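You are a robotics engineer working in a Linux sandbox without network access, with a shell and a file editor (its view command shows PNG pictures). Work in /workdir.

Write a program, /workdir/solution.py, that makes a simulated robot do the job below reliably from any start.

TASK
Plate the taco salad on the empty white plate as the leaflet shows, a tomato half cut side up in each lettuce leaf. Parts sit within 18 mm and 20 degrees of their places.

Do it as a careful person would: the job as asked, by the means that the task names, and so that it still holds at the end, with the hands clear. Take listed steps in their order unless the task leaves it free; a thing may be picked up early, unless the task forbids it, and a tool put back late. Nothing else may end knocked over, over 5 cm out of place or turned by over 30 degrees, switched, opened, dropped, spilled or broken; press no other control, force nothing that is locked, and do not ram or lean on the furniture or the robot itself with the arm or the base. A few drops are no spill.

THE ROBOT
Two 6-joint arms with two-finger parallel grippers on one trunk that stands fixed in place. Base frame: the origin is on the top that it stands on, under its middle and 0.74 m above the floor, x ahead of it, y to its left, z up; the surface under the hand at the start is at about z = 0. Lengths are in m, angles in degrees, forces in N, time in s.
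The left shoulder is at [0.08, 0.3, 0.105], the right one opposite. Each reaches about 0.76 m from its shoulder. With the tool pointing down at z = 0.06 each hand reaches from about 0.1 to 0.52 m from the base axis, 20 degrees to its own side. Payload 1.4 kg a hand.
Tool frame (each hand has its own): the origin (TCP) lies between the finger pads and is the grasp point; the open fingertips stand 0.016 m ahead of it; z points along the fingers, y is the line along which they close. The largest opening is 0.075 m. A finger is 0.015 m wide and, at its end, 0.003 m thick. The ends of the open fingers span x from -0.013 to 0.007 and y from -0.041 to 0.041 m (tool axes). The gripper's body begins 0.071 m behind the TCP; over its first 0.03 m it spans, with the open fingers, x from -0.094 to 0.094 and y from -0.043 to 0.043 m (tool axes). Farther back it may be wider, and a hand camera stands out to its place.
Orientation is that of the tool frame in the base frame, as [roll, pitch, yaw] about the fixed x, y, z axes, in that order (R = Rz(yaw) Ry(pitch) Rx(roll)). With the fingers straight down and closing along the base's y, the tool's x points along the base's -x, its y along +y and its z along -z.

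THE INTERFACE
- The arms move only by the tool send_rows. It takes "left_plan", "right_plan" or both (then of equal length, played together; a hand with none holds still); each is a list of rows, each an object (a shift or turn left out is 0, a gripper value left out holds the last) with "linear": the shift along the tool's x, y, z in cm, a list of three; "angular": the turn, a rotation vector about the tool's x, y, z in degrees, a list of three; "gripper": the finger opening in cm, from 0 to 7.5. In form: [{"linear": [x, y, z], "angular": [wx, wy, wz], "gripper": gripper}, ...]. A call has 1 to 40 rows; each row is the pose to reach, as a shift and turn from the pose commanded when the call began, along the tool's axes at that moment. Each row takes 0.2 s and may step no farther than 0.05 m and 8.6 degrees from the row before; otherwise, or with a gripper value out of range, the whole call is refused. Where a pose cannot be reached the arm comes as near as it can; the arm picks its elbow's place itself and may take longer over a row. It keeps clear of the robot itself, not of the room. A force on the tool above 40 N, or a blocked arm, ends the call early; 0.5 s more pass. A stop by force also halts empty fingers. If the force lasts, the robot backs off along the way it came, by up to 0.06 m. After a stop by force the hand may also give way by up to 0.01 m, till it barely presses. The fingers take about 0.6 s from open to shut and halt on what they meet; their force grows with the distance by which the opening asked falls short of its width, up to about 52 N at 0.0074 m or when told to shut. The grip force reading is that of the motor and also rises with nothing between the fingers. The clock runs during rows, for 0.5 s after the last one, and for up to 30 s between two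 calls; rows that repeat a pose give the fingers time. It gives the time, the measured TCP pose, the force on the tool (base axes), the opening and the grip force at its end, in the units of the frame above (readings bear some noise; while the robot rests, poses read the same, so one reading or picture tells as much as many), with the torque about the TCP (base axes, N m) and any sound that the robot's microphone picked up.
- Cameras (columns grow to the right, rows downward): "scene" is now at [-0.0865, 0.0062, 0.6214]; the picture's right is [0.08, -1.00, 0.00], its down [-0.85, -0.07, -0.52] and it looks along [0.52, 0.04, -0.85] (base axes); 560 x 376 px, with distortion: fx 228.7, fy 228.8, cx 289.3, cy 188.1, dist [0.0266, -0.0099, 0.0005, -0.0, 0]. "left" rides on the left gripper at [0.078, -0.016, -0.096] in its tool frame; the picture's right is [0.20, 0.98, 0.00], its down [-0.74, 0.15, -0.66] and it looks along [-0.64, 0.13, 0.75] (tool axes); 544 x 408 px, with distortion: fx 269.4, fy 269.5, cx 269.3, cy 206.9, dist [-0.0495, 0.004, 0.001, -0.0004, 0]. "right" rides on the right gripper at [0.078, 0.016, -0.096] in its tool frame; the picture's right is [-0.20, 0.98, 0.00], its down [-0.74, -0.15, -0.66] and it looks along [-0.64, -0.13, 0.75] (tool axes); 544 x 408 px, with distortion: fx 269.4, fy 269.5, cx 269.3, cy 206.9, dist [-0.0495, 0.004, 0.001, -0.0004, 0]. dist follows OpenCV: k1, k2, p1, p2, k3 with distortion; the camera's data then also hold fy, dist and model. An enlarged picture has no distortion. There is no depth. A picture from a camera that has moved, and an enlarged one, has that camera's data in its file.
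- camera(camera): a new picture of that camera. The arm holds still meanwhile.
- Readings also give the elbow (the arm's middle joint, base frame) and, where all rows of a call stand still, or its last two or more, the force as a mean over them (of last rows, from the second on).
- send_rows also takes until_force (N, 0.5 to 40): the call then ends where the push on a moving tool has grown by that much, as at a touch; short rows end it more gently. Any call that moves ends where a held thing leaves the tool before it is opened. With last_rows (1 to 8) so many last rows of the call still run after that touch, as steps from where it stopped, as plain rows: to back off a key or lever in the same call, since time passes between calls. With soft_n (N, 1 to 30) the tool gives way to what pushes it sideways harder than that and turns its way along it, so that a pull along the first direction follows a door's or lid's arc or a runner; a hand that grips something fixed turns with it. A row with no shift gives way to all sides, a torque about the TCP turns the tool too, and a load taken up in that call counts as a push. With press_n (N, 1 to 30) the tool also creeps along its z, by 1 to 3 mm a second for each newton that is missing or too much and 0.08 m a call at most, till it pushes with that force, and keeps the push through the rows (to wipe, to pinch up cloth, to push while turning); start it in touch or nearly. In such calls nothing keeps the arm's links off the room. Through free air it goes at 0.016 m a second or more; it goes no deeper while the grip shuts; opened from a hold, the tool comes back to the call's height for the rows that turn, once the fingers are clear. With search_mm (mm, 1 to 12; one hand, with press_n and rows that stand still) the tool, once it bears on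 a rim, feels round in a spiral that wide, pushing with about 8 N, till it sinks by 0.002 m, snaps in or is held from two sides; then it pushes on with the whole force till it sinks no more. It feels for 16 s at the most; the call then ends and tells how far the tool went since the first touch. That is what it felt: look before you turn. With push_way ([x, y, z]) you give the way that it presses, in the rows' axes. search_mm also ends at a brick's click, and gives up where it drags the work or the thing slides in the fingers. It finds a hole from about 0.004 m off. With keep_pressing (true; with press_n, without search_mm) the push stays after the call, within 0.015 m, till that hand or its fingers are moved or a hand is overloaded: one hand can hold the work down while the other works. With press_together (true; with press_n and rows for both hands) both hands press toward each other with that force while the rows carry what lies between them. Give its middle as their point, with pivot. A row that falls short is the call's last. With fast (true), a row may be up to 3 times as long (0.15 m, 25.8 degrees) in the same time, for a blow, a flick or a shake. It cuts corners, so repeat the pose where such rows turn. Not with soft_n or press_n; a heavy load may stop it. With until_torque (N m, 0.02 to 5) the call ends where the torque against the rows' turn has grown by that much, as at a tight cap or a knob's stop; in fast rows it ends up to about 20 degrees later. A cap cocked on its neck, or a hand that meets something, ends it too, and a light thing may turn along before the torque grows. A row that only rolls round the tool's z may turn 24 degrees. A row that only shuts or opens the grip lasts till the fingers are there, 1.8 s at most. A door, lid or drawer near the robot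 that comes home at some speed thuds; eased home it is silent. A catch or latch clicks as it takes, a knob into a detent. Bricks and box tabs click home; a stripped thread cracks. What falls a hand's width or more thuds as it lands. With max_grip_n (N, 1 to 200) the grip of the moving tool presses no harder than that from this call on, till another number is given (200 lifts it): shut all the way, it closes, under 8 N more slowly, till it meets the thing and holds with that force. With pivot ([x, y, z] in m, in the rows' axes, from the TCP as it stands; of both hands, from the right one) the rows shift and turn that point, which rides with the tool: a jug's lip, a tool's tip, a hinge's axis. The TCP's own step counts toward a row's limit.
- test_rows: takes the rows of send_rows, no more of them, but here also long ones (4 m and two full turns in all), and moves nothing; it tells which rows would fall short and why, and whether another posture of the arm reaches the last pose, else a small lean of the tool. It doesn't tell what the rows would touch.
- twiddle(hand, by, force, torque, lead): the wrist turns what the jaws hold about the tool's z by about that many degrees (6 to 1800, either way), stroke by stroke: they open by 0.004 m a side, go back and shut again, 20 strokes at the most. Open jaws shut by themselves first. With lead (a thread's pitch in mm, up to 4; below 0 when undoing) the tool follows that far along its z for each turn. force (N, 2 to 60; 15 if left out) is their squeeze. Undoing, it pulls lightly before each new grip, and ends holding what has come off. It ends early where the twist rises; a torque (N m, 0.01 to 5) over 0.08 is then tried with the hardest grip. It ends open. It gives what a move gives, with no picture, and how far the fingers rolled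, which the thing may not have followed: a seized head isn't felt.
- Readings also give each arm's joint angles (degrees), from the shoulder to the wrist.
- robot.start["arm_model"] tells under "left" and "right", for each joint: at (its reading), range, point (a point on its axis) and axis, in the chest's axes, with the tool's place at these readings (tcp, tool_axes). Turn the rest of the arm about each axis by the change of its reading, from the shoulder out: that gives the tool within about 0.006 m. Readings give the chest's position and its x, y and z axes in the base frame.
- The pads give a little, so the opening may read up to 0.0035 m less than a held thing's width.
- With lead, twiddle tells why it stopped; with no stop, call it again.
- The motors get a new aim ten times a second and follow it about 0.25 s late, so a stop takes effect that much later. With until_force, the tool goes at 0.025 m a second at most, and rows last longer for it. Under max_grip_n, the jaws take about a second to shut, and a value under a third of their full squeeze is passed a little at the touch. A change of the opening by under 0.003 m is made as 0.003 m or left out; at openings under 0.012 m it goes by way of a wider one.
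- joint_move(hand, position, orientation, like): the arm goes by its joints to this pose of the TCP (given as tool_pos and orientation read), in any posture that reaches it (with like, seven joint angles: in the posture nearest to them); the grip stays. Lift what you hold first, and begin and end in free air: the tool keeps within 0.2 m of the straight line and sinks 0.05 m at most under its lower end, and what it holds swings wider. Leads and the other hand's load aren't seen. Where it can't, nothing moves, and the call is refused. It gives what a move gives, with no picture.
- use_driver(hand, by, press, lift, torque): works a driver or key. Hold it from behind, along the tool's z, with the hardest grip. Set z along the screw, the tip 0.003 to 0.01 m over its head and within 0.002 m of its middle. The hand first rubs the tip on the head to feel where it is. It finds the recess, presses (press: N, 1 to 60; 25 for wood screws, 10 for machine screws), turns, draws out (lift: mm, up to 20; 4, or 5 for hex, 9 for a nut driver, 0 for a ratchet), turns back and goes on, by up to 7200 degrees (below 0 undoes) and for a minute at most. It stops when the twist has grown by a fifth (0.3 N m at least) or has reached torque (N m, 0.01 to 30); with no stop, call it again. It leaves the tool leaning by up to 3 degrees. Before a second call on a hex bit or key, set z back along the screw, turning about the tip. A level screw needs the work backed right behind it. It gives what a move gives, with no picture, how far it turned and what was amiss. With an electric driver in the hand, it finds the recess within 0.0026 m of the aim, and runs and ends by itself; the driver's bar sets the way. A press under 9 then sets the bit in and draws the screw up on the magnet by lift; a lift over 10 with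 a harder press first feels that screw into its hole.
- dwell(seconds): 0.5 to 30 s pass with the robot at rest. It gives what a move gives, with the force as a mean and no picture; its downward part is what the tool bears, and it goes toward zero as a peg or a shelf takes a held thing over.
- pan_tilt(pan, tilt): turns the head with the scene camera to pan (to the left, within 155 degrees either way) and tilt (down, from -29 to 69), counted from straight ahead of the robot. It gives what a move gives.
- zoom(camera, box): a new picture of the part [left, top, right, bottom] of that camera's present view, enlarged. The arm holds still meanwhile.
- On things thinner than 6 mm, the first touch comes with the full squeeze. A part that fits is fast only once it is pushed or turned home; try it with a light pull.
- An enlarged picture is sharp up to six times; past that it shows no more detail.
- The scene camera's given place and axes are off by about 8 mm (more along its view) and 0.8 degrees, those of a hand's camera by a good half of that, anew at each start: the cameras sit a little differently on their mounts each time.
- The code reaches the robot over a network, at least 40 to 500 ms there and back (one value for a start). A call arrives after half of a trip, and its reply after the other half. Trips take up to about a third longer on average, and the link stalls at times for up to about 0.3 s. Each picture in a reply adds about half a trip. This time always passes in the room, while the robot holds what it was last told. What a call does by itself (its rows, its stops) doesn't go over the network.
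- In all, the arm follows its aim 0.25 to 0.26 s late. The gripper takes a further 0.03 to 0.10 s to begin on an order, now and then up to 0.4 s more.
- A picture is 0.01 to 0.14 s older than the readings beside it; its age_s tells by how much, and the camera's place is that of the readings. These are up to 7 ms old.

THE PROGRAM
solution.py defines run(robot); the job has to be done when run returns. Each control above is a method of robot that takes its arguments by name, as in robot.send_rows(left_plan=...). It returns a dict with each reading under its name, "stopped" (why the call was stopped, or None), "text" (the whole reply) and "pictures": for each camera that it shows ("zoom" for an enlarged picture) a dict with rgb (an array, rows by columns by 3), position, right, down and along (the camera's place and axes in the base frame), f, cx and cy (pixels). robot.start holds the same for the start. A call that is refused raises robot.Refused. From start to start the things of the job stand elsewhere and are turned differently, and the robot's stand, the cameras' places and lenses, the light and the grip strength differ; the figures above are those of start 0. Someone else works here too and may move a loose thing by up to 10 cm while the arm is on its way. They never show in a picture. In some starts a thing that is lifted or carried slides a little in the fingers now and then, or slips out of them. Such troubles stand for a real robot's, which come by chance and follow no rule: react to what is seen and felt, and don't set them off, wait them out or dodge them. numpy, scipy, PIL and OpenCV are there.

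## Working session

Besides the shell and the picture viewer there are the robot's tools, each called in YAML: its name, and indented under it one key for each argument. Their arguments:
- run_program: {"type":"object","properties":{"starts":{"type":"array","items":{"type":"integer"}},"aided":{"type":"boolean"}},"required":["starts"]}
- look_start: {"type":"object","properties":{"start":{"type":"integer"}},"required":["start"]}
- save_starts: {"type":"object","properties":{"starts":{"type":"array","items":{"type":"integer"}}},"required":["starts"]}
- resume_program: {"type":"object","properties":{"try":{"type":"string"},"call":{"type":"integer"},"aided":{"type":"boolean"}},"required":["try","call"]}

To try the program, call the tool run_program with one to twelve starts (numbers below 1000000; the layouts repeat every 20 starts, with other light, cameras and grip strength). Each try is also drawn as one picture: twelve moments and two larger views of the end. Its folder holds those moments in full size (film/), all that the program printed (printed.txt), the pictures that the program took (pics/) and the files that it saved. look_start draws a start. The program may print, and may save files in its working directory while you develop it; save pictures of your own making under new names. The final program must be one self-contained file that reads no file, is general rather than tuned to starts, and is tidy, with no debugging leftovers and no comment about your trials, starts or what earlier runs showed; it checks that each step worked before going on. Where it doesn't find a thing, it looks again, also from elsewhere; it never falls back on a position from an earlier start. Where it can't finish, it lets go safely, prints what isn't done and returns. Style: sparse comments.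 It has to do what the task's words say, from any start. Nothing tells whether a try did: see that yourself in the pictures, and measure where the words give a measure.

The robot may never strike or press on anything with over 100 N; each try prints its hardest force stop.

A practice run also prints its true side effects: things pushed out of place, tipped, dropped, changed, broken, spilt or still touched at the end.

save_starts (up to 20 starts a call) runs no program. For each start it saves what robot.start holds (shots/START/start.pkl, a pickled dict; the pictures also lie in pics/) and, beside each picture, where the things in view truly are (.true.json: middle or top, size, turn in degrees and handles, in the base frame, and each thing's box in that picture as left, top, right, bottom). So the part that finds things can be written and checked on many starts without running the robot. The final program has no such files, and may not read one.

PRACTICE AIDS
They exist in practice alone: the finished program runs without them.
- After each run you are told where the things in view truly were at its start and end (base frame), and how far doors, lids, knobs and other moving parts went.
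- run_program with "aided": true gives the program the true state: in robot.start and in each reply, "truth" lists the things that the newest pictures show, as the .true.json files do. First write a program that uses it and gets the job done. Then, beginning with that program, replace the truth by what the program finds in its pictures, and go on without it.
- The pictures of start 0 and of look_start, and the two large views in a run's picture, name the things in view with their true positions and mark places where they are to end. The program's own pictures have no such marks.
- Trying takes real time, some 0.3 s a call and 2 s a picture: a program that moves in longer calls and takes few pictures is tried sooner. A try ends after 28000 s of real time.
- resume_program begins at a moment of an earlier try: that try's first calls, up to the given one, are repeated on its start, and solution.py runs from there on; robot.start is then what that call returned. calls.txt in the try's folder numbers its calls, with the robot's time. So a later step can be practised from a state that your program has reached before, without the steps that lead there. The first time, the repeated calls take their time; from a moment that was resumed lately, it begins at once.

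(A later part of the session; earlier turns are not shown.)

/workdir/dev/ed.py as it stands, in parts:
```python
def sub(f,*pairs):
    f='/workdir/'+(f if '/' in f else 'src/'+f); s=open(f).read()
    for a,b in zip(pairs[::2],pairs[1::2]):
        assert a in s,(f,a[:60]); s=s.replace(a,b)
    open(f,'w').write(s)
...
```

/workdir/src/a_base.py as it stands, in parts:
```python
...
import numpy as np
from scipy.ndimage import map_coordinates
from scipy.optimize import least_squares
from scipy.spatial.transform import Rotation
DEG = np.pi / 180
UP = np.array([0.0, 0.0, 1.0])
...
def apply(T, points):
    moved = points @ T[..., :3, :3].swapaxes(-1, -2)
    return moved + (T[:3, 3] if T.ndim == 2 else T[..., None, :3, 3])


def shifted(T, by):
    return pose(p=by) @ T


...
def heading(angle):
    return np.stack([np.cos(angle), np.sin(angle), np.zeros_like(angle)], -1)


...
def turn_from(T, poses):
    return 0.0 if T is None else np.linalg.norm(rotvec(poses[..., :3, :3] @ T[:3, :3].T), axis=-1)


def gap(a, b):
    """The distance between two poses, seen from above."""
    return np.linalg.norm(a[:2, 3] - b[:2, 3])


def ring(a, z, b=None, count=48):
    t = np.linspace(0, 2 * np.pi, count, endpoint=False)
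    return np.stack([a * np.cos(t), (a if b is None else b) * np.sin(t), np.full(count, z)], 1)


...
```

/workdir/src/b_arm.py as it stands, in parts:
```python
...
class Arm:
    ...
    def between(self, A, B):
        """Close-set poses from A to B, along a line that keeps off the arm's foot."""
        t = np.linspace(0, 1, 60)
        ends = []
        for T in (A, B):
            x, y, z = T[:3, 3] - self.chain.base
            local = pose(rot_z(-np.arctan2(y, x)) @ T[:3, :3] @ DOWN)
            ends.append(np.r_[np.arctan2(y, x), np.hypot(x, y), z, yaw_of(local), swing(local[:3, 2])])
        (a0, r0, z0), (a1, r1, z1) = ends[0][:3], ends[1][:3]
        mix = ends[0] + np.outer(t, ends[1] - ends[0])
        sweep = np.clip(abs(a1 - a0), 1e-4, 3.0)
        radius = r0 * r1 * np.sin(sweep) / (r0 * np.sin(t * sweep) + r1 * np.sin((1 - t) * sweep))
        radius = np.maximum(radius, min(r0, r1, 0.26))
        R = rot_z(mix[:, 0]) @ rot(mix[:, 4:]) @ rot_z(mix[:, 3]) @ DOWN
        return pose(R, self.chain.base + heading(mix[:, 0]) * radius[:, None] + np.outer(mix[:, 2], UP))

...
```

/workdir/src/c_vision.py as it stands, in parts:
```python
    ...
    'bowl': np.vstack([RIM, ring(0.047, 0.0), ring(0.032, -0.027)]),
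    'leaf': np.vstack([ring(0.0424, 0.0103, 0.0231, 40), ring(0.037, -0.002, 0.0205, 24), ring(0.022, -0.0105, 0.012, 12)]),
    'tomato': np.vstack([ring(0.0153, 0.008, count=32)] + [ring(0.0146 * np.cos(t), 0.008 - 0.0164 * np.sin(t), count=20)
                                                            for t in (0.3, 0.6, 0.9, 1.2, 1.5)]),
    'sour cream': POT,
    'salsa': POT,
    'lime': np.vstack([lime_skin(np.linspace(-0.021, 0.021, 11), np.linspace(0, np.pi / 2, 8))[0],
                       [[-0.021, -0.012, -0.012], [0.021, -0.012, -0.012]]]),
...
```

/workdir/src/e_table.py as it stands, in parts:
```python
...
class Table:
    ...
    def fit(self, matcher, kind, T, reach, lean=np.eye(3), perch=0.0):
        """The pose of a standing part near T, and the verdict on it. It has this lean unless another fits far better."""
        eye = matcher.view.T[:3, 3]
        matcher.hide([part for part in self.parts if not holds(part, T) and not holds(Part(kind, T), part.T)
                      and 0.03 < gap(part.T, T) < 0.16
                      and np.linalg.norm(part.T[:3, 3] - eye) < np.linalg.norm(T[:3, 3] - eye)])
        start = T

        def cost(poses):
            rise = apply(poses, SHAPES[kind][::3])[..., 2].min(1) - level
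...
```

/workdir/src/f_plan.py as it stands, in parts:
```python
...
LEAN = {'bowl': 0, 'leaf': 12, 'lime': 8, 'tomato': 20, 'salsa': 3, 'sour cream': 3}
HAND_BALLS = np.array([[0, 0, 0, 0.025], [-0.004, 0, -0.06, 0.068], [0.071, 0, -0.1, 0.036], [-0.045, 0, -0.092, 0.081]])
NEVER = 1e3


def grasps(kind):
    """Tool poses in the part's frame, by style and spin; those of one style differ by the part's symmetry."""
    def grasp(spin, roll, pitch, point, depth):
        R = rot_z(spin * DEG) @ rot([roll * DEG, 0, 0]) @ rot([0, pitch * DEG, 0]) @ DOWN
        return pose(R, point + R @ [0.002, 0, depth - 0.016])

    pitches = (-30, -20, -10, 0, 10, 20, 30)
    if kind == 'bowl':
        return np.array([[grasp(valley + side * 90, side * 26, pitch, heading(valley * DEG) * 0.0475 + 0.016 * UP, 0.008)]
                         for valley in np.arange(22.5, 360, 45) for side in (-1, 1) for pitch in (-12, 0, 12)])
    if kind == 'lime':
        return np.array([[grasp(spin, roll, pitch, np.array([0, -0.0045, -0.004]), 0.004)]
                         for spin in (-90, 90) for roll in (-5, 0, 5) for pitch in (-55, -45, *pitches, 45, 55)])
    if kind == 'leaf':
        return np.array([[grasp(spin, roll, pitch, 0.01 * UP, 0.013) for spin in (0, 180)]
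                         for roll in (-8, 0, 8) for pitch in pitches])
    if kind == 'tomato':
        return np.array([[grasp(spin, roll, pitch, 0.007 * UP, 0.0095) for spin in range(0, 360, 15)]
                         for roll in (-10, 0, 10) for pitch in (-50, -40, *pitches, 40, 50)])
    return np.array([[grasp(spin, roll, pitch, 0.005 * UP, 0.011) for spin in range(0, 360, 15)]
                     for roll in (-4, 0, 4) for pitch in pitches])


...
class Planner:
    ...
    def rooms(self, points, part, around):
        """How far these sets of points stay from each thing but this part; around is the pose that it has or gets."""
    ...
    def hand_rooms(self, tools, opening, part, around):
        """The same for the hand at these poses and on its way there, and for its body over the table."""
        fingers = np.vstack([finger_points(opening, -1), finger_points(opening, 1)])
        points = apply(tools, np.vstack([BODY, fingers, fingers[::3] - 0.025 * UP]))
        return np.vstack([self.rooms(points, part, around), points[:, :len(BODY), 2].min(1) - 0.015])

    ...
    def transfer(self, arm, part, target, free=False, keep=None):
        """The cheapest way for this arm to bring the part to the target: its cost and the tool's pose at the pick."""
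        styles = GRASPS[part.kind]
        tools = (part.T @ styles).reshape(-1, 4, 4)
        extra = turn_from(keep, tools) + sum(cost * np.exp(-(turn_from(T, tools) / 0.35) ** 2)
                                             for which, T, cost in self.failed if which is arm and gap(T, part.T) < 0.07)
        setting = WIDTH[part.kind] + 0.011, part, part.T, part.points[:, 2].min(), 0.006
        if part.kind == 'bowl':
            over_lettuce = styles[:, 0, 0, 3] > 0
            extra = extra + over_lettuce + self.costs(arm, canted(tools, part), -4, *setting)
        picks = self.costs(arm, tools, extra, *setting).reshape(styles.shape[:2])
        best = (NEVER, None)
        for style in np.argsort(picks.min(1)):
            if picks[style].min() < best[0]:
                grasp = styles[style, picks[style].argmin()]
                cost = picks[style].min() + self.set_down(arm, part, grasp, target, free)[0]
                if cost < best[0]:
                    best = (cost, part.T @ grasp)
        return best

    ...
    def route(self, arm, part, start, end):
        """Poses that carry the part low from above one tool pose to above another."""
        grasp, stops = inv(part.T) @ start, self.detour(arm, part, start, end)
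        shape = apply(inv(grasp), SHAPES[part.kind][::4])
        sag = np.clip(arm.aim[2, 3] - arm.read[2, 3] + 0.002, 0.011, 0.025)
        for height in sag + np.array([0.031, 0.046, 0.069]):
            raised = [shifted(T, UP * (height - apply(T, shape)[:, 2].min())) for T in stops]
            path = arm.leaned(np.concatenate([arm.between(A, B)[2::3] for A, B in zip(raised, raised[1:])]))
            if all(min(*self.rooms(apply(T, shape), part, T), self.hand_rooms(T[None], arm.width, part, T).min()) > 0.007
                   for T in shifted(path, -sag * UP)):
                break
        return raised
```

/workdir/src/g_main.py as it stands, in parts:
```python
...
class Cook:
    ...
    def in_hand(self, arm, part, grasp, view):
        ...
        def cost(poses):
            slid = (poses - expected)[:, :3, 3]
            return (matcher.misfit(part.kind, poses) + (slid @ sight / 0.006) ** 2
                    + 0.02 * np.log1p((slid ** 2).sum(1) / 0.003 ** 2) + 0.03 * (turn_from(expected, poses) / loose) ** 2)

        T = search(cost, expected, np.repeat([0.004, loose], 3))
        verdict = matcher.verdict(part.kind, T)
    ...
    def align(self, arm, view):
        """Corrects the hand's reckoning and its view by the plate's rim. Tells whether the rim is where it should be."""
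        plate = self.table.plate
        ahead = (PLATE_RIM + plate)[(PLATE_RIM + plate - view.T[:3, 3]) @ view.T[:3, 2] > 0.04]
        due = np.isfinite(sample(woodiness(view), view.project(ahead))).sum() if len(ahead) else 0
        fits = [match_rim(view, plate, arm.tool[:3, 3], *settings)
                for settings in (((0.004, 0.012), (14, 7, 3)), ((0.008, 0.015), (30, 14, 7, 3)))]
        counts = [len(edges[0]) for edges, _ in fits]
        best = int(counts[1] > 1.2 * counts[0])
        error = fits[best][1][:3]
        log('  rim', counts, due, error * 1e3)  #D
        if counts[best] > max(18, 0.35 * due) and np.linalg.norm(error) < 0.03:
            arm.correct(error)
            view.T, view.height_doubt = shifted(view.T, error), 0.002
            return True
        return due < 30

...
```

```bash
cd /workdir/dev; cat > e.py <<'E'
from ed import *
sub('a_base.py', "from scipy.ndimage import map_coordinates\n", "")
sub('b_arm.py', "(a0, r0, z0), (a1, r1, z1) = ends[0][:3], ends[1][:3]", "(a0, r0), (a1, r1) = ends[0][:2], ends[1][:2]")
sub('c_vision.py', """    'leaf': np.vstack([ring(0.0424, 0.0103, 0.0231, 40), ring(0.037, -0.002, 0.0205, 24), ring(0.022, -0.0105, 0.012, 12)]),
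    'tomato': np.vstack([ring(0.0153, 0.008, count=32)] + [ring(0.0146 * np.cos(t), 0.008 - 0.0164 * np.sin(t), count=20)
                                                            for t in (0.3, 0.6, 0.9, 1.2, 1.5)]),
""", """    'leaf': np.vstack([ring(0.0424, 0.0103, 0.0231, 40), ring(0.037, -0.002, 0.0205, 24),
                       ring(0.022, -0.0105, 0.012, 12)]),
    'tomato': np.vstack([ring(0.0153, 0.008, count=32),
                         *(ring(0.0146 * np.cos(t), 0.008 - 0.0164 * np.sin(t), count=20)
                           for t in (0.3, 0.6, 0.9, 1.2, 1.5))]),
""")
sub('e_table.py', "The pose of a standing part near T, and the verdict on it. It has this lean unless another fits far better.",
 "A standing part's pose near T, and the verdict on it. It has this lean unless another fits far better.")
sub('f_plan.py', """HAND_BALLS = np.array([[0, 0, 0, 0.025], [-0.004, 0, -0.06, 0.068], [0.071, 0, -0.1, 0.036], [-0.045, 0, -0.092, 0.081]])
""", """HAND_BALLS = np.array([[0, 0, 0, 0.025], [-0.004, 0, -0.06, 0.068],
                       [0.071, 0, -0.1, 0.036], [-0.045, 0, -0.092, 0.081]])
""", """        return np.array([[grasp(valley + side * 90, side * 26, pitch, heading(valley * DEG) * 0.0475 + 0.016 * UP, 0.008)]
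                         for valley in np.arange(22.5, 360, 45) for side in (-1, 1) for pitch in (-12, 0, 12)])
""", """        return np.array([[grasp(fold + side * 90, side * 26, pitch, heading(fold * DEG) * 0.0475 + 0.016 * UP, 0.008)]
                         for fold in np.arange(22.5, 360, 45) for side in (-1, 1) for pitch in (-12, 0, 12)])
""", """        extra = turn_from(keep, tools) + sum(cost * np.exp(-(turn_from(T, tools) / 0.35) ** 2)
                                             for which, T, cost in self.failed if which is arm and gap(T, part.T) < 0.07)
""", """        failed = [(T, cost) for which, T, cost in self.failed if which is arm and gap(T, part.T) < 0.07]
        extra = turn_from(keep, tools) + sum(cost * np.exp(-(turn_from(T, tools) / 0.35) ** 2) for T, cost in failed)
""", """            if all(min(*self.rooms(apply(T, shape), part, T), self.hand_rooms(T[None], arm.width, part, T).min()) > 0.007
                   for T in shifted(path, -sag * UP)):
""", """            if all(self.rooms(apply(T, shape), part, T).min() > 0.007
                   and self.hand_rooms(T[None], arm.width, part, T).min() > 0.007 for T in shifted(path, -sag * UP)):
""")
sub('g_main.py', """                    + 0.02 * np.log1p((slid ** 2).sum(1) / 0.003 ** 2) + 0.03 * (turn_from(expected, poses) / loose) ** 2)
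""", """                    + 0.02 * np.log1p((slid ** 2).sum(1) / 0.003 ** 2)
                    + 0.03 * (turn_from(expected, poses) / loose) ** 2)
""", "Corrects the hand's reckoning and its view by the plate's rim. Tells whether the rim is where it should be.",
 "Corrects the hand's reckoning and its view by the plate's rim. Tells whether the rim is in its place.")
E
python e.py; cd ..; ./build.sh final;  awk 'length>120' solution.py; ./build.sh
```

```text
(no output)
```

run_program:
  starts: [64,66,69,71,73,74,75,77,78,79,82,94]
  aided: true

```text
start 64: the program ran to its end; ended at 777 s after 524 calls; force stops 0; side effects: none; picture: runs/079_start64/film.png
truly, at the start (base frame, m): serving plate middle [0.36, 0.1, 0.012], turned -90.0 degrees; filled tortilla bowl middle [0.395, 0.419, 0.034], turned 136.0 degrees; salsa pot middle [0.185, 0.329, 0.015], turned 0.0 degrees; sour cream pot middle [0.266, 0.408, 0.022], turned -33.0 degrees; lettuce leaf middle [0.208, -0.109, 0.014], turned 105.0 degrees; vine tomato half middle [0.384, -0.261, 0.015], turned -121.0 degrees; lettuce leaf middle [0.323, -0.158, 0.018], turned -102.0 degrees; vine tomato half middle [0.291, -0.319, 0.01], turned 32.0 degrees; lettuce leaf middle [0.476, -0.203, 0.018], turned 79.0 degrees; vine tomato half middle [0.473, -0.295, 0.015], turned 159.0 degrees; lime wedge middle [0.311, -0.255, 0.019], turned -90.0 degrees; lime wedge middle [0.256, -0.255, 0.019], turned -84.0 degrees; prep board middle [0.377, 0.362, 0.004], turned -89.0 degrees; prep board middle [0.35, -0.195, 0.004], turned -90.0 degrees; plating leaflet middle [0.625, 0.1, 0.133], turned -90.0 degrees; checked tea towel middle [0.367, 0.635, 0.024], its own corners [[0.404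, 0.584, 0.001], [0.246, 0.652, 0.001], [0.293, 0.568, 0.001], [0.553, 0.699, 0.001]], 17% lying open
truly, at the end (base frame, m): serving plate middle [0.36, 0.1, 0.012], turned -90.0 degrees; filled tortilla bowl middle [0.359, 0.098, 0.033], turned -88.0 degrees; salsa pot middle [0.276, 0.135, 0.021], turned 143.0 degrees; sour cream pot middle [0.278, 0.061, 0.021], turned 145.0 degrees; lettuce leaf middle [0.398, 0.189, 0.017], turned 151.0 degrees; vine tomato half middle [0.4, 0.014, 0.017], turned -94.0 degrees; lettuce leaf middle [0.398, 0.014, 0.017], turned -158.0 degrees; vine tomato half middle [0.398, 0.187, 0.017], turned -14.0 degrees; lettuce leaf middle [0.457, 0.102, 0.017], turned -82.0 degrees; vine tomato half middle [0.457, 0.108, 0.017], turned 147.0 degrees; lime wedge middle [0.321, 0.018, 0.018], turned 155.0 degrees; lime wedge middle [0.322, 0.183, 0.018], turned 25.0 degrees; checked tea towel middle [0.367, 0.635, 0.024], its own corners [[0.404, 0.584, 0.001], [0.246, 0.652, 0.001], [0.293, 0.568, 0.001], [0.553, 0.699, 0.001]], 17% lying open
  STOP 52 stopped in row 1 (left hand): the held thing left the tool; the commanded pose is now the measured one
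  STOP 87 stopped in row 3 (right hand): the held thing left the tool; the commanded pose is now the measured one
The taco salad is plated.
FINAL tries {} cpu 54
SCORE bow2/2 lea6/8 lea6/-7 lea4/0 tom10 tom5 tom6 sou2 sal2 lim1/0 lim1/0

start 66: the program ran to its end; ended at 792 s after 671 calls; force stops 0; side effects: none; picture: runs/079_start66/film.png
truly, at the start (base frame, m): serving plate middle [0.36, 0.15, 0.012], turned -90.0 degrees; filled tortilla bowl middle [0.431, 0.492, 0.034], turned 15.0 degrees; salsa pot middle [0.187, 0.357, 0.015], turned -104.0 degrees; sour cream pot middle [0.165, 0.431, 0.015], turned -22.0 degrees; lettuce leaf middle [0.225, -0.055, 0.018], turned 177.0 degrees; vine tomato half middle [0.358, -0.248, 0.015], turned 103.0 degrees; lettuce leaf middle [0.27, -0.129, 0.018], turned -17.0 degrees; vine tomato half middle [0.477, -0.241, 0.015], turned 153.0 degrees; lettuce leaf middle [0.438, -0.052, 0.018], turned -150.0 degrees; vine tomato half middle [0.459, -0.169, 0.015], turned -116.0 degrees; lime wedge middle [0.311, -0.205, 0.019], turned -90.0 degrees; lime wedge middle [0.256, -0.205, 0.019], turned -84.0 degrees; prep board middle [0.372, 0.444, 0.004], turned -86.0 degrees; prep board middle [0.35, -0.145, 0.004], turned -90.0 degrees; plating leaflet middle [0.623, 0.144, 0.133], turned -90.0 degrees; checked tea towel middle [0.367, 0.685, 0.024], its own corners [[0.404, 0.634, 0.001], [0.246, 0.702, 0.001], [0.293, 0.618, 0.001], [0.553, 0.749, 0.001]], 17% lying open
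truly, at the end (base frame, m): serving plate middle [0.36, 0.15, 0.012], turned -90.0 degrees; filled tortilla bowl middle [0.359, 0.149, 0.033], turned -88.0 degrees; salsa pot middle [0.276, 0.183, 0.021], turned 136.0 degrees; sour cream pot middle [0.276, 0.107, 0.021], turned 129.0 degrees; lettuce leaf middle [0.391, 0.242, 0.017], turned 160.0 degrees; vine tomato half middle [0.388, 0.242, 0.017], turned -123.0 degrees; lettuce leaf middle [0.456, 0.155, 0.017], turned -87.0 degrees; vine tomato half middle [0.454, 0.156, 0.017], turned 109.0 degrees; lettuce leaf middle [0.401, 0.062, 0.017], turned 24.0 degrees; vine tomato half middle [0.4, 0.062, 0.017], turned -175.0 degrees; lime wedge middle [0.328, 0.064, 0.018], turned 156.0 degrees; lime wedge middle [0.318, 0.232, 0.018], turned 26.0 degrees; checked tea towel middle [0.367, 0.685, 0.024], its own corners [[0.404, 0.634, 0.001], [0.246, 0.702, 0.001], [0.293, 0.618, 0.001], [0.553, 0.749, 0.001]], 17% lying open
  STOP 346 stopped in row 1 (left hand): the held thing left the tool; the commanded pose is now the measured one
The taco salad is plated.
FINAL tries {('sour cream', -156): 3.0} cpu 81
SCORE bow1/2 lea7/3 lea8/2 lea8/2 tom7 tom10 tom7 sou6 sal4 lim4/1 lim7/1

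start 69: the program ran to its end; ended at 770 s after 495 calls; force stops 0; side effects: none; picture: runs/079_start69/film.png
truly, at the start (base frame, m): serving plate middle [0.352, 0.107, 0.012], turned -89.0 degrees; filled tortilla bowl middle [0.386, 0.355, 0.034], turned -163.0 degrees; salsa pot middle [0.203, 0.31, 0.019], turned -92.0 degrees; lettuce leaf middle [0.209, -0.113, 0.015], turned 0.0 degrees; vine tomato half middle [0.463, -0.256, 0.015], turned -76.0 degrees; lettuce leaf middle [0.325, -0.114, 0.018], turned 77.0 degrees; vine tomato half middle [0.485, -0.308, 0.01], turned 95.0 degrees; lettuce leaf middle [0.456, -0.152, 0.018], turned 9.0 degrees; vine tomato half middle [0.366, -0.308, 0.015], turned -75.0 degrees; lime wedge middle [0.311, -0.255, 0.019], turned -90.0 degrees; lime wedge middle [0.256, -0.255, 0.019], turned -84.0 degrees; prep board middle [0.35, 0.375, 0.004], turned -90.0 degrees; prep board middle [0.35, -0.195, 0.004], turned -90.0 degrees; plating leaflet middle [0.629, 0.085, 0.133], turned -88.0 degrees; checked tea towel middle [0.367, 0.635, 0.024], its own corners [[0.404, 0.584, 0.001], [0.246, 0.652, 0.001], [0.293, 0.568, 0.001], [0.553, 0.699, 0.001]], 17% lying open
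truly, at the end (base frame, m): serving plate middle [0.352, 0.107, 0.012], turned -89.0 degrees; filled tortilla bowl middle [0.351, 0.106, 0.033], turned -92.0 degrees; salsa pot middle [0.267, 0.14, 0.021], turned 48.0 degrees; sour cream pot middle [0.268, 0.069, 0.021], turned -96.0 degrees; lettuce leaf middle [0.385, 0.191, 0.017], turned 163.0 degrees; vine tomato half middle [0.392, 0.02, 0.017], turned -163.0 degrees; lettuce leaf middle [0.445, 0.106, 0.017], turned -88.0 degrees; vine tomato half middle [0.444, 0.102, 0.017], turned 153.0 degrees; lettuce leaf middle [0.39, 0.021, 0.017], turned 22.0 degrees; vine tomato half middle [0.384, 0.191, 0.017], turned -144.0 degrees; lime wedge middle [0.316, 0.022, 0.018], turned 155.0 degrees; lime wedge middle [0.309, 0.191, 0.018], turned 27.0 degrees; checked tea towel middle [0.367, 0.635, 0.024], its own corners [[0.404, 0.584, 0.001], [0.246, 0.652, 0.001], [0.293, 0.568, 0.001], [0.553, 0.699, 0.001]], 17% lying open
the fingers missed the tomato; looking again
The taco salad is plated.
FINAL tries {('tomato', 68): 2.2} cpu 52
SCORE bow1/-2 lea2/2 lea1/5 lea4/0 tom5 tom2 tom6 sou1 sal4 lim5/2 lim4/0

start 71: the program ran to its end; ended at 806 s after 542 calls; force stops 0; side effects: none; picture: runs/079_start71/film.png
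truly, at the start (base frame, m): serving plate middle [0.297, 0.003, 0.012], turned 91.0 degrees; filled tortilla bowl middle [0.344, 0.375, 0.034], turned -28.0 degrees; salsa pot middle [0.199, 0.296, 0.015], turned 155.0 degrees; sour cream pot middle [0.26, 0.244, 0.022], turned 76.0 degrees; lettuce leaf middle [0.164, -0.198, 0.011], turned -23.0 degrees; vine tomato half middle [0.386, -0.374, 0.015], turned 148.0 degrees; lettuce leaf middle [0.265, -0.237, 0.018], turned -85.0 degrees; vine tomato half middle [0.487, -0.26, 0.011], turned -80.0 degrees; lettuce leaf middle [0.471, -0.4, 0.018], turned 81.0 degrees; vine tomato half middle [0.403, -0.258, 0.015], turned -93.0 degrees; lime wedge middle [0.311, -0.355, 0.019], turned -90.0 degrees; lime wedge middle [0.256, -0.355, 0.019], turned -84.0 degrees; prep board middle [0.355, 0.28, 0.004], turned -99.0 degrees; prep board middle [0.35, -0.295, 0.004], turned -90.0 degrees; checked tea towel middle [0.367, 0.535, 0.024], its own corners [[0.404, 0.484, 0.001], [0.246, 0.552, 0.001], [0.293, 0.468, 0.001], [0.553, 0.599, 0.001]], 17% lying open; plating leaflet middle [0.622, 0.005, 0.133], turned -90.0 degrees
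truly, at the end (base frame, m): serving plate middle [0.297, 0.003, 0.012], turned 91.0 degrees; filled tortilla bowl middle [0.295, 0.007, 0.033], turned -90.0 degrees; salsa pot middle [0.213, 0.039, 0.021], turned 47.0 degrees; sour cream pot middle [0.214, -0.036, 0.021], turned -137.0 degrees; lettuce leaf middle [0.39, 0.004, 0.017], turned -90.0 degrees; vine tomato half middle [0.391, 0.002, 0.017], turned -100.0 degrees; lettuce leaf middle [0.331, -0.08, 0.017], turned -158.0 degrees; vine tomato half middle [0.332, 0.091, 0.017], turned -9.0 degrees; lettuce leaf middle [0.332, 0.093, 0.017], turned 160.0 degrees; vine tomato half middle [0.331, -0.081, 0.017], turned -72.0 degrees; lime wedge middle [0.26, -0.078, 0.018], turned 154.0 degrees; lime wedge middle [0.26, 0.086, 0.018], turned 25.0 degrees; checked tea towel middle [0.367, 0.535, 0.024], its own corners [[0.404, 0.484, 0.001], [0.246, 0.552, 0.001], [0.293, 0.468, 0.001], [0.553, 0.599, 0.001]], 17% lying open
the fingers missed the leaf; looking again
no grasp on the leaf is in reach; looking again
no grasp on the tomato is in reach; looking again
no grasp on the tomato is in reach; looking again
no grasp on the tomato is in reach; looking again
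no grasp on the tomato is in reach; looking again
no grasp on the tomato is in reach; looking again
no grasp on the tomato is in reach; looking again
The taco salad is plated.
FINAL tries {('leaf', 68): 2.4, ('tomato', 68): 3.4} cpu 63
SCORE bow4/0 lea2/0 lea6/2 lea1/0 tom3 tom4 tom0 sou2 sal1 lim2/0 lim2/-1

start 73: the program ran to its end; ended at 863 s after 509 calls; force stops 0; side effects: none; picture: runs/079_start73/film.png
truly, at the start (base frame, m): serving plate middle [0.286, 0.154, 0.012], turned -92.0 degrees; filled tortilla bowl middle [0.443, 0.448, 0.033], turned -85.0 degrees; salsa pot middle [0.198, 0.358, 0.022], turned 83.0 degrees; sour cream pot middle [0.262, 0.369, 0.022], turned -84.0 degrees; lettuce leaf middle [0.174, -0.079, 0.018], turned 151.0 degrees; vine tomato half middle [0.414, -0.194, 0.015], turned 105.0 degrees; lettuce leaf middle [0.3, -0.09, 0.018], turned -91.0 degrees; vine tomato half middle [0.404, -0.252, 0.015], turned 6.0 degrees; lettuce leaf middle [0.33, -0.266, 0.016], turned 106.0 degrees; vine tomato half middle [0.315, -0.175, 0.015], turned -90.0 degrees; lime wedge middle [0.261, -0.205, 0.019], turned -90.0 degrees; lime wedge middle [0.206, -0.205, 0.019], turned -84.0 degrees; prep board middle [0.305, 0.418, 0.004], turned -90.0 degrees; prep board middle [0.3, -0.145, 0.004], turned -90.0 degrees; plating leaflet middle [0.565, 0.116, 0.133], turned -93.0 degrees; checked tea towel middle [0.317, 0.685, 0.024], its own corners [[0.354, 0.634, 0.001], [0.196, 0.702, 0.001], [0.243, 0.618, 0.001], [0.503, 0.749, 0.001]], 17% lying open
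truly, at the end (base frame, m): serving plate middle [0.286, 0.154, 0.012], turned -92.0 degrees; filled tortilla bowl middle [0.29, 0.151, 0.033], turned -86.0 degrees; salsa pot middle [0.202, 0.184, 0.021], turned -53.0 degrees; sour cream pot middle [0.203, 0.112, 0.021], turned 148.0 degrees; lettuce leaf middle [0.312, 0.245, 0.017], turned 159.0 degrees; vine tomato half middle [0.387, 0.154, 0.017], turned 43.0 degrees; lettuce leaf middle [0.332, 0.074, 0.017], turned -169.0 degrees; vine tomato half middle [0.307, 0.246, 0.017], turned -43.0 degrees; lettuce leaf middle [0.385, 0.157, 0.017], turned -90.0 degrees; vine tomato half middle [0.338, 0.073, 0.017], turned -3.0 degrees; lime wedge middle [0.251, 0.069, 0.018], turned 157.0 degrees; lime wedge middle [0.239, 0.234, 0.018], turned 28.0 degrees; checked tea towel middle [0.317, 0.685, 0.024], its own corners [[0.354, 0.634, 0.001], [0.196, 0.702, 0.001], [0.243, 0.618, 0.001], [0.503, 0.749, 0.001]], 17% lying open; prep board middle [0.305, 0.418, 0.004], turned -90.0 degrees
  STOP 196 stopped in row 1 (right hand): the held thing left the tool; the commanded pose is now the measured one
The taco salad is plated.
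FINAL tries {('bowl', None): 2.0} cpu 63
SCORE bow5/4 lea9/0 lea10/1 lea13/-11 tom10 tom15 tom18 sou5 sal7 lim9/3 lim4/2

start 74: the program ran to its end; ended at 791 s after 575 calls; force stops 0; side effects: none; picture: runs/079_start74/film.png
truly, at the start (base frame, m): serving plate middle [0.39, 0.113, 0.012], turned -138.0 degrees; filled tortilla bowl middle [0.66, 0.354, 0.034], turned -158.0 degrees; salsa pot middle [0.406, 0.377, 0.015], turned 48.0 degrees; sour cream pot middle [0.537, 0.289, 0.022], turned -126.0 degrees; lettuce leaf middle [0.169, 0.037, 0.018], turned 164.0 degrees; vine tomato half middle [0.044, -0.144, 0.01], turned -50.0 degrees; lettuce leaf middle [0.194, -0.087, 0.018], turned 135.0 degrees; vine tomato half middle [0.201, -0.277, 0.01], turned -179.0 degrees; lettuce leaf middle [0.296, -0.136, 0.018], turned -23.0 degrees; vine tomato half middle [0.17, -0.134, 0.015], turned -135.0 degrees; lime wedge middle [0.11, -0.117, 0.019], turned -135.0 degrees; lime wedge middle [0.072, -0.078, 0.019], turned -129.0 degrees; prep board middle [0.606, 0.291, 0.004], turned -142.0 degrees; prep board middle [0.18, -0.103, 0.004], turned -135.0 degrees; plating leaflet middle [0.584, -0.093, 0.133], turned -135.0 degrees; checked tea towel middle [0.78, 0.472, 0.024], its own corners [[0.769, 0.411, 0.001], [0.706, 0.57, 0.001], [0.679, 0.478, 0.001], [0.956, 0.386, 0.001]], 17% lying open
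truly, at the end (base frame, m): serving plate middle [0.39, 0.113, 0.012], turned -138.0 degrees; filled tortilla bowl middle [0.389, 0.11, 0.033], turned -135.0 degrees; salsa pot middle [0.355, 0.198, 0.021], turned 53.0 degrees; sour cream pot middle [0.303, 0.143, 0.021], turned -62.0 degrees; lettuce leaf middle [0.357, 0.027, 0.017], turned 158.0 degrees; vine tomato half middle [0.479, 0.153, 0.017], turned -170.0 degrees; lettuce leaf middle [0.455, 0.047, 0.017], turned 53.0 degrees; vine tomato half middle [0.458, 0.045, 0.018], turned 29.0 degrees; lettuce leaf middle [0.478, 0.154, 0.017], turned -67.0 degrees; vine tomato half middle [0.358, 0.024, 0.017], turned -64.0 degrees; lime wedge middle [0.305, 0.08, 0.018], turned 112.0 degrees; lime wedge middle [0.421, 0.198, 0.018], turned -20.0 degrees
  STOP 87 stopped in row 1 (left hand): the held thing left the tool; the commanded pose is now the measured one
the fingers missed the tomato; looking again
no grasp on the tomato is in reach; looking again
the fingers missed the tomato; looking again
no grasp on the tomato is in reach; looking again
no grasp on the tomato is in reach; looking again
no grasp on the tomato is in reach; looking again
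no grasp on the tomato is in reach; looking again
no grasp on the tomato is in reach; looking again
The taco salad is plated.
FINAL tries {('tomato', 0): 2.8, ('tomato', 68): 2.0, ('tomato', -68): 2.0} cpu 69
SCORE bow3/0 lea2/8 lea7/0 lea3/1 tom5t8 tom7 tom6 sou3 sal2 lim1/0 lim2/2

start 75: the program ran to its end; ended at 674 s after 457 calls; force stops 0; side effects: none; picture: runs/079_start75/film.png
truly, at the start (base frame, m): serving plate middle [0.36, 0.1, 0.012], turned -90.0 degrees; filled tortilla bowl middle [0.411, 0.341, 0.034], turned -104.0 degrees; salsa pot middle [0.282, 0.414, 0.022], turned 158.0 degrees; lettuce leaf middle [0.204, -0.128, 0.014], turned 42.0 degrees; vine tomato half middle [0.445, -0.225, 0.015], turned -90.0 degrees; lettuce leaf middle [0.311, -0.106, 0.018], turned -51.0 degrees; vine tomato half middle [0.431, -0.317, 0.011], turned 173.0 degrees; lettuce leaf middle [0.463, -0.149, 0.018], turned -28.0 degrees; vine tomato half middle [0.365, -0.225, 0.015], turned -90.0 degrees; lime wedge middle [0.311, -0.255, 0.019], turned -90.0 degrees; lime wedge middle [0.256, -0.255, 0.019], turned -84.0 degrees; prep board middle [0.35, 0.375, 0.004], turned -90.0 degrees; prep board middle [0.35, -0.195, 0.004], turned -90.0 degrees; plating leaflet middle [0.625, 0.1, 0.133], turned -90.0 degrees; checked tea towel middle [0.367, 0.635, 0.024], its own corners [[0.404, 0.584, 0.001], [0.246, 0.652, 0.001], [0.293, 0.568, 0.001], [0.553, 0.699, 0.001]], 17% lying open
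truly, at the end (base frame, m): serving plate middle [0.36, 0.1, 0.012], turned -90.0 degrees; filled tortilla bowl middle [0.358, 0.098, 0.033], turned -92.0 degrees; salsa pot middle [0.276, 0.139, 0.021], turned 119.0 degrees; sour cream pot middle [0.279, 0.062, 0.021], turned 96.0 degrees; lettuce leaf middle [0.4, 0.188, 0.017], turned -22.0 degrees; vine tomato half middle [0.459, 0.097, 0.017], turned 3.0 degrees; lettuce leaf middle [0.398, 0.013, 0.017], turned -159.0 degrees; vine tomato half middle [0.401, 0.188, 0.017], turned -33.0 degrees; lettuce leaf middle [0.457, 0.097, 0.017], turned -95.0 degrees; vine tomato half middle [0.397, 0.012, 0.017], turned -80.0 degrees; lime wedge middle [0.323, 0.02, 0.018], turned 156.0 degrees; lime wedge middle [0.324, 0.186, 0.018], turned 24.0 degrees; checked tea towel middle [0.367, 0.635, 0.024], its own corners [[0.404, 0.584, 0.001], [0.246, 0.652, 0.001], [0.293, 0.568, 0.001], [0.553, 0.699, 0.001]], 17% lying open; prep board middle [0.35, 0.375, 0.004], turned -90.0 degrees
  STOP 116 stopped in row 1 (left hand): the held thing left the tool; the commanded pose is now the measured one
  STOP 274 stopped in row 1 (right hand): the held thing left the tool; the commanded pose is now the measured one
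The taco salad is plated.
FINAL tries {} cpu 50
SCORE bow3/-2 lea7/-5 lea7/0 lea5/-1 tom9 tom8 tom5 sou2 sal2 lim4/-1 lim3/1

start 77: the program ran to its end; ended at 823 s after 530 calls; force stops 0; side effects: none; picture: runs/079_start77/film.png
truly, at the start (base frame, m): serving plate middle [0.351, 0.103, 0.012], turned -89.0 degrees; filled tortilla bowl middle [0.416, 0.478, 0.033], turned -74.0 degrees; salsa pot middle [0.166, 0.307, 0.015], turned 120.0 degrees; sour cream pot middle [0.246, 0.312, 0.022], turned 126.0 degrees; lettuce leaf middle [0.244, -0.091, 0.018], turned 4.0 degrees; vine tomato half middle [0.357, -0.294, 0.015], turned 80.0 degrees; lettuce leaf middle [0.35, -0.14, 0.018], turned -91.0 degrees; vine tomato half middle [0.476, -0.266, 0.015], turned -135.0 degrees; lettuce leaf middle [0.447, -0.14, 0.018], turned 175.0 degrees; vine tomato half middle [0.417, -0.268, 0.015], turned -71.0 degrees; lime wedge middle [0.311, -0.255, 0.019], turned -90.0 degrees; lime wedge middle [0.256, -0.255, 0.019], turned -84.0 degrees; prep board middle [0.35, 0.375, 0.004], turned -90.0 degrees; prep board middle [0.35, -0.195, 0.004], turned -90.0 degrees; plating leaflet middle [0.614, 0.097, 0.133], turned -90.0 degrees; checked tea towel middle [0.367, 0.635, 0.024], its own corners [[0.404, 0.584, 0.001], [0.246, 0.652, 0.001], [0.293, 0.568, 0.001], [0.553, 0.699, 0.001]], 17% lying open
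truly, at the end (base frame, m): serving plate middle [0.351, 0.103, 0.012], turned -89.0 degrees; filled tortilla bowl middle [0.35, 0.1, 0.033], turned -93.0 degrees; salsa pot middle [0.269, 0.144, 0.021], turned -73.0 degrees; sour cream pot middle [0.269, 0.068, 0.021], turned -62.0 degrees; lettuce leaf middle [0.392, 0.19, 0.017], turned -27.0 degrees; vine tomato half middle [0.394, 0.19, 0.017], turned 71.0 degrees; lettuce leaf middle [0.378, 0.015, 0.017], turned -162.0 degrees; vine tomato half middle [0.451, 0.094, 0.017], turned -165.0 degrees; lettuce leaf middle [0.45, 0.097, 0.017], turned 84.0 degrees; vine tomato half middle [0.373, 0.013, 0.017], turned 156.0 degrees; lime wedge middle [0.318, 0.189, 0.018], turned 23.0 degrees; lime wedge middle [0.308, 0.027, 0.018], turned 153.0 degrees; checked tea towel middle [0.367, 0.635, 0.024], its own corners [[0.404, 0.584, 0.001], [0.246, 0.652, 0.001], [0.293, 0.568, 0.001], [0.553, 0.699, 0.001]], 17% lying open; prep board middle [0.35, 0.375, 0.004], turned -90.0 degrees
  STOP 114 stopped in row 1 (right hand): the held thing left the tool; the commanded pose is now the measured one
the fingers missed the tomato; looking again
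  STOP 249 stopped in row 1 (right hand): the held thing left the tool; the commanded pose is now the measured one
  STOP 311 stopped in row 1 (right hand): the held thing left the tool; the commanded pose is now the measured one
The taco salad is plated.
FINAL tries {('tomato', -68): 2.0, ('lime', -115): 1.4} cpu 55
SCORE bow3/-3 lea10/-6 lea7/-5 lea8/-4 tom13 tom9 tom13 sou2 sal4 lim6/-2 lim8/-2

start 78: the program ran to its end; ended at 720 s after 499 calls; force stops 0; side effects: none; picture: runs/079_start78/film.png
truly, at the start (base frame, m): serving plate middle [0.315, 0.097, 0.012], turned -87.0 degrees; filled tortilla bowl middle [0.363, 0.476, 0.034], turned 88.0 degrees; sour cream pot middle [0.28, 0.325, 0.022], turned 93.0 degrees; lettuce leaf middle [0.21, -0.119, 0.016], turned 5.0 degrees; vine tomato half middle [0.474, -0.252, 0.015], turned -10.0 degrees; lettuce leaf middle [0.35, -0.14, 0.018], turned -91.0 degrees; vine tomato half middle [0.426, -0.257, 0.015], turned -81.0 degrees; lettuce leaf middle [0.458, -0.119, 0.018], turned -134.0 degrees; vine tomato half middle [0.365, -0.225, 0.015], turned -90.0 degrees; lime wedge middle [0.311, -0.255, 0.019], turned -90.0 degrees; lime wedge middle [0.256, -0.255, 0.019], turned -84.0 degrees; prep board middle [0.352, 0.402, 0.004], turned -94.0 degrees; prep board middle [0.35, -0.195, 0.004], turned -90.0 degrees; plating leaflet middle [0.629, 0.113, 0.133], turned -90.0 degrees; checked tea towel middle [0.367, 0.635, 0.024], its own corners [[0.404, 0.584, 0.001], [0.246, 0.652, 0.001], [0.293, 0.568, 0.001], [0.553, 0.699, 0.001]], 17% lying open
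truly, at the end (base frame, m): serving plate middle [0.315, 0.097, 0.012], turned -87.0 degrees; filled tortilla bowl middle [0.316, 0.098, 0.033], turned -93.0 degrees; salsa pot middle [0.231, 0.135, 0.021], turned 83.0 degrees; sour cream pot middle [0.231, 0.062, 0.021], turned -45.0 degrees; lettuce leaf middle [0.359, 0.18, 0.017], turned -25.0 degrees; vine tomato half middle [0.361, 0.178, 0.017], turned -157.0 degrees; lettuce leaf middle [0.346, 0.01, 0.017], turned -159.0 degrees; vine tomato half middle [0.411, 0.102, 0.017], turned -76.0 degrees; lettuce leaf middle [0.411, 0.096, 0.017], turned -91.0 degrees; vine tomato half middle [0.342, 0.009, 0.017], turned -83.0 degrees; lime wedge middle [0.281, 0.181, 0.018], turned 23.0 degrees; lime wedge middle [0.271, 0.017, 0.018], turned 156.0 degrees; checked tea towel middle [0.367, 0.635, 0.024], its own corners [[0.404, 0.584, 0.001], [0.246, 0.652, 0.001], [0.293, 0.568, 0.001], [0.553, 0.699, 0.001]], 17% lying open; prep board middle [0.352, 0.402, 0.004], turned -94.0 degrees
  STOP 60 stopped in row 4 (left hand): the held thing left the tool; the commanded pose is now the measured one
  STOP 69 stopped in row 4 (left hand): the held thing left the tool; the commanded pose is now the measured one
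The taco salad is plated.
FINAL tries {('leaf', 68): 1.4} cpu 57
SCORE bow1/-3 lea5/-1 lea10/-3 lea4/-1 tom7 tom12 tom8 sou2 sal1 lim5/-2 lim6/1

start 79: the program ran to its end; ended at 665 s after 465 calls; force stops 0; side effects: none; picture: runs/079_start79/film.png
truly, at the start (base frame, m): serving plate middle [0.272, 0.004, 0.012], turned -88.0 degrees; filled tortilla bowl middle [0.371, 0.349, 0.034], turned 101.0 degrees; salsa pot middle [0.246, 0.296, 0.022], turned 62.0 degrees; sour cream pot middle [0.236, 0.214, 0.022], turned -49.0 degrees; lettuce leaf middle [0.2, -0.284, 0.018], turned 23.0 degrees; vine tomato half middle [0.375, -0.334, 0.015], turned 5.0 degrees; lettuce leaf middle [0.302, -0.243, 0.018], turned -91.0 degrees; vine tomato half middle [0.4, -0.387, 0.015], turned 173.0 degrees; lettuce leaf middle [0.385, -0.244, 0.018], turned -96.0 degrees; vine tomato half middle [0.312, -0.397, 0.015], turned -84.0 degrees; lime wedge middle [0.263, -0.358, 0.019], turned -90.0 degrees; lime wedge middle [0.208, -0.358, 0.019], turned -84.0 degrees; prep board middle [0.296, 0.282, 0.004], turned -93.0 degrees; prep board middle [0.302, -0.298, 0.004], turned -90.0 degrees; checked tea towel middle [0.317, 0.535, 0.024], its own corners [[0.354, 0.484, 0.001], [0.196, 0.552, 0.001], [0.243, 0.468, 0.001], [0.503, 0.599, 0.001]], 17% lying open; plating leaflet middle [0.548, -0.007, 0.133], turned -89.0 degrees
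truly, at the end (base frame, m): serving plate middle [0.272, 0.004, 0.012], turned -88.0 degrees; filled tortilla bowl middle [0.271, 0.01, 0.033], turned -92.0 degrees; salsa pot middle [0.187, 0.041, 0.021], turned -160.0 degrees; sour cream pot middle [0.188, -0.034, 0.021], turned 85.0 degrees; lettuce leaf middle [0.309, 0.09, 0.017], turned -23.0 degrees; vine tomato half middle [0.301, -0.083, 0.017], turned 28.0 degrees; lettuce leaf middle [0.302, -0.081, 0.017], turned -161.0 degrees; vine tomato half middle [0.367, 0.001, 0.017], turned -88.0 degrees; lettuce leaf middle [0.366, 0.002, 0.017], turned -92.0 degrees; vine tomato half middle [0.312, 0.09, 0.017], turned 22.0 degrees; lime wedge middle [0.236, 0.087, 0.018], turned 23.0 degrees; lime wedge middle [0.23, -0.077, 0.018], turned 153.0 degrees; checked tea towel middle [0.317, 0.535, 0.024], its own corners [[0.354, 0.484, 0.001], [0.196, 0.552, 0.001], [0.243, 0.468, 0.001], [0.503, 0.599, 0.001]], 17% lying open
  STOP 65 stopped in row 4 (left hand): the held thing left the tool; the commanded pose is now the measured one
The taco salad is plated.
FINAL tries {} cpu 49
SCORE bow6/-2 lea4/-2 lea3/-1 lea4/-3 tom5 tom6 tom6 sou1 sal2 lim3/-2 lim4/-2

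start 82: the program ran to its end; ended at 782 s after 530 calls; force stops 0; side effects: none; picture: runs/079_start82/film.png
truly, at the start (base frame, m): serving plate middle [0.322, 0.01, 0.012], turned -89.0 degrees; filled tortilla bowl middle [0.476, 0.364, 0.034], turned 172.0 degrees; salsa pot middle [0.255, 0.32, 0.022], turned 162.0 degrees; sour cream pot middle [0.263, 0.237, 0.022], turned -111.0 degrees; lettuce leaf middle [0.267, -0.24, 0.018], turned -86.0 degrees; vine tomato half middle [0.459, -0.42, 0.01], turned -119.0 degrees; lettuce leaf middle [0.35, -0.24, 0.018], turned -91.0 degrees; vine tomato half middle [0.405, -0.375, 0.015], turned -90.0 degrees; lettuce leaf middle [0.455, -0.235, 0.018], turned 31.0 degrees; vine tomato half middle [0.467, -0.338, 0.015], turned 28.0 degrees; lime wedge middle [0.173, -0.238, 0.012], turned 116.0 degrees; lime wedge middle [0.256, -0.355, 0.019], turned -84.0 degrees; prep board middle [0.377, 0.291, 0.004], turned -87.0 degrees; prep board middle [0.35, -0.295, 0.004], turned -90.0 degrees; checked tea towel middle [0.367, 0.535, 0.024], its own corners [[0.404, 0.484, 0.001], [0.246, 0.552, 0.001], [0.293, 0.468, 0.001], [0.553, 0.599, 0.001]], 17% lying open; plating leaflet middle [0.628, 0.004, 0.133], turned -90.0 degrees
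truly, at the end (base frame, m): serving plate middle [0.322, 0.01, 0.012], turned -89.0 degrees; filled tortilla bowl middle [0.324, 0.002, 0.033], turned -91.0 degrees; salsa pot middle [0.239, 0.047, 0.021], turned -39.0 degrees; sour cream pot middle [0.239, -0.027, 0.021], turned 72.0 degrees; lettuce leaf middle [0.416, 0.005, 0.017], turned -88.0 degrees; vine tomato half middle [0.364, 0.091, 0.017], turned 32.0 degrees; lettuce leaf middle [0.36, 0.095, 0.017], turned -22.0 degrees; vine tomato half middle [0.419, 0.0, 0.017], turned 18.0 degrees; lettuce leaf middle [0.355, -0.083, 0.017], turned 15.0 degrees; vine tomato half middle [0.352, -0.086, 0.017], turned -76.0 degrees; lime wedge middle [0.284, -0.07, 0.018], turned 156.0 degrees; lime wedge middle [0.29, 0.09, 0.018], turned 22.0 degrees; checked tea towel middle [0.367, 0.535, 0.024], its own corners [[0.404, 0.484, 0.001], [0.246, 0.552, 0.001], [0.293, 0.468, 0.001], [0.553, 0.599, 0.001]], 17% lying open
  STOP 62 stopped in row 4 (left hand): the held thing left the tool; the commanded pose is now the measured one
the fingers missed the leaf; looking again
The taco salad is plated.
FINAL tries {('leaf', -68): 1.6} cpu 55
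SCORE bow8/-1 lea6/2 lea4/0 lea9/-7 tom12 tom9 tom12 sou0 sal0 lim7/-3 lim3/1

start 94: the program ran to its end; ended at 784 s after 467 calls; force stops 0; side effects: none; picture: runs/079_start94/film.png
truly, at the start (base frame, m): serving plate middle [0.39, 0.113, 0.012], turned -138.0 degrees; filled tortilla bowl middle [0.66, 0.354, 0.034], turned -158.0 degrees; salsa pot middle [0.406, 0.377, 0.015], turned 48.0 degrees; sour cream pot middle [0.537, 0.289, 0.022], turned -126.0 degrees; lettuce leaf middle [0.169, 0.037, 0.018], turned 164.0 degrees; vine tomato half middle [0.044, -0.144, 0.01], turned -50.0 degrees; lettuce leaf middle [0.194, -0.087, 0.018], turned 135.0 degrees; vine tomato half middle [0.201, -0.277, 0.01], turned -179.0 degrees; lettuce leaf middle [0.296, -0.136, 0.018], turned -23.0 degrees; vine tomato half middle [0.17, -0.134, 0.015], turned -135.0 degrees; lime wedge middle [0.11, -0.117, 0.019], turned -135.0 degrees; lime wedge middle [0.072, -0.078, 0.019], turned -129.0 degrees; prep board middle [0.606, 0.291, 0.004], turned -142.0 degrees; prep board middle [0.18, -0.103, 0.004], turned -135.0 degrees; plating leaflet middle [0.584, -0.093, 0.133], turned -135.0 degrees; checked tea towel middle [0.78, 0.472, 0.024], its own corners [[0.769, 0.411, 0.001], [0.706, 0.57, 0.001], [0.679, 0.478, 0.001], [0.956, 0.386, 0.001]], 17% lying open
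truly, at the end (base frame, m): serving plate middle [0.39, 0.113, 0.012], turned -138.0 degrees; filled tortilla bowl middle [0.387, 0.111, 0.033], turned -134.0 degrees; salsa pot middle [0.355, 0.199, 0.021], turned 112.0 degrees; sour cream pot middle [0.304, 0.144, 0.021], turned -86.0 degrees; lettuce leaf middle [0.476, 0.148, 0.017], turned 112.0 degrees; vine tomato half middle [0.46, 0.049, 0.017], turned 120.0 degrees; lettuce leaf middle [0.456, 0.048, 0.017], turned 46.0 degrees; vine tomato half middle [0.477, 0.147, 0.017], turned 110.0 degrees; lettuce leaf middle [0.355, 0.026, 0.017], turned 158.0 degrees; vine tomato half middle [0.355, 0.025, 0.017], turned 76.0 degrees; lime wedge middle [0.422, 0.2, 0.018], turned -19.0 degrees; lime wedge middle [0.305, 0.082, 0.018], turned 111.0 degrees
  STOP 54 stopped in row 13 (left hand): the held thing left the tool; the commanded pose is now the measured one
  STOP 87 stopped in row 1 (left hand): the held thing left the tool; the commanded pose is now the measured one
the tomato is not where it was; looking again
no grasp on the tomato is in reach; looking again
the fingers missed the tomato; looking again
The taco salad is plated.
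FINAL tries {('tomato', 0): 2.4, ('tomato', -68): 1.4} cpu 57
SCORE bow4/1 lea2/1 lea2/-1 lea3/1 tom6 tom4 tom4 sou2 sal3 lim2/1 lim1/1
```

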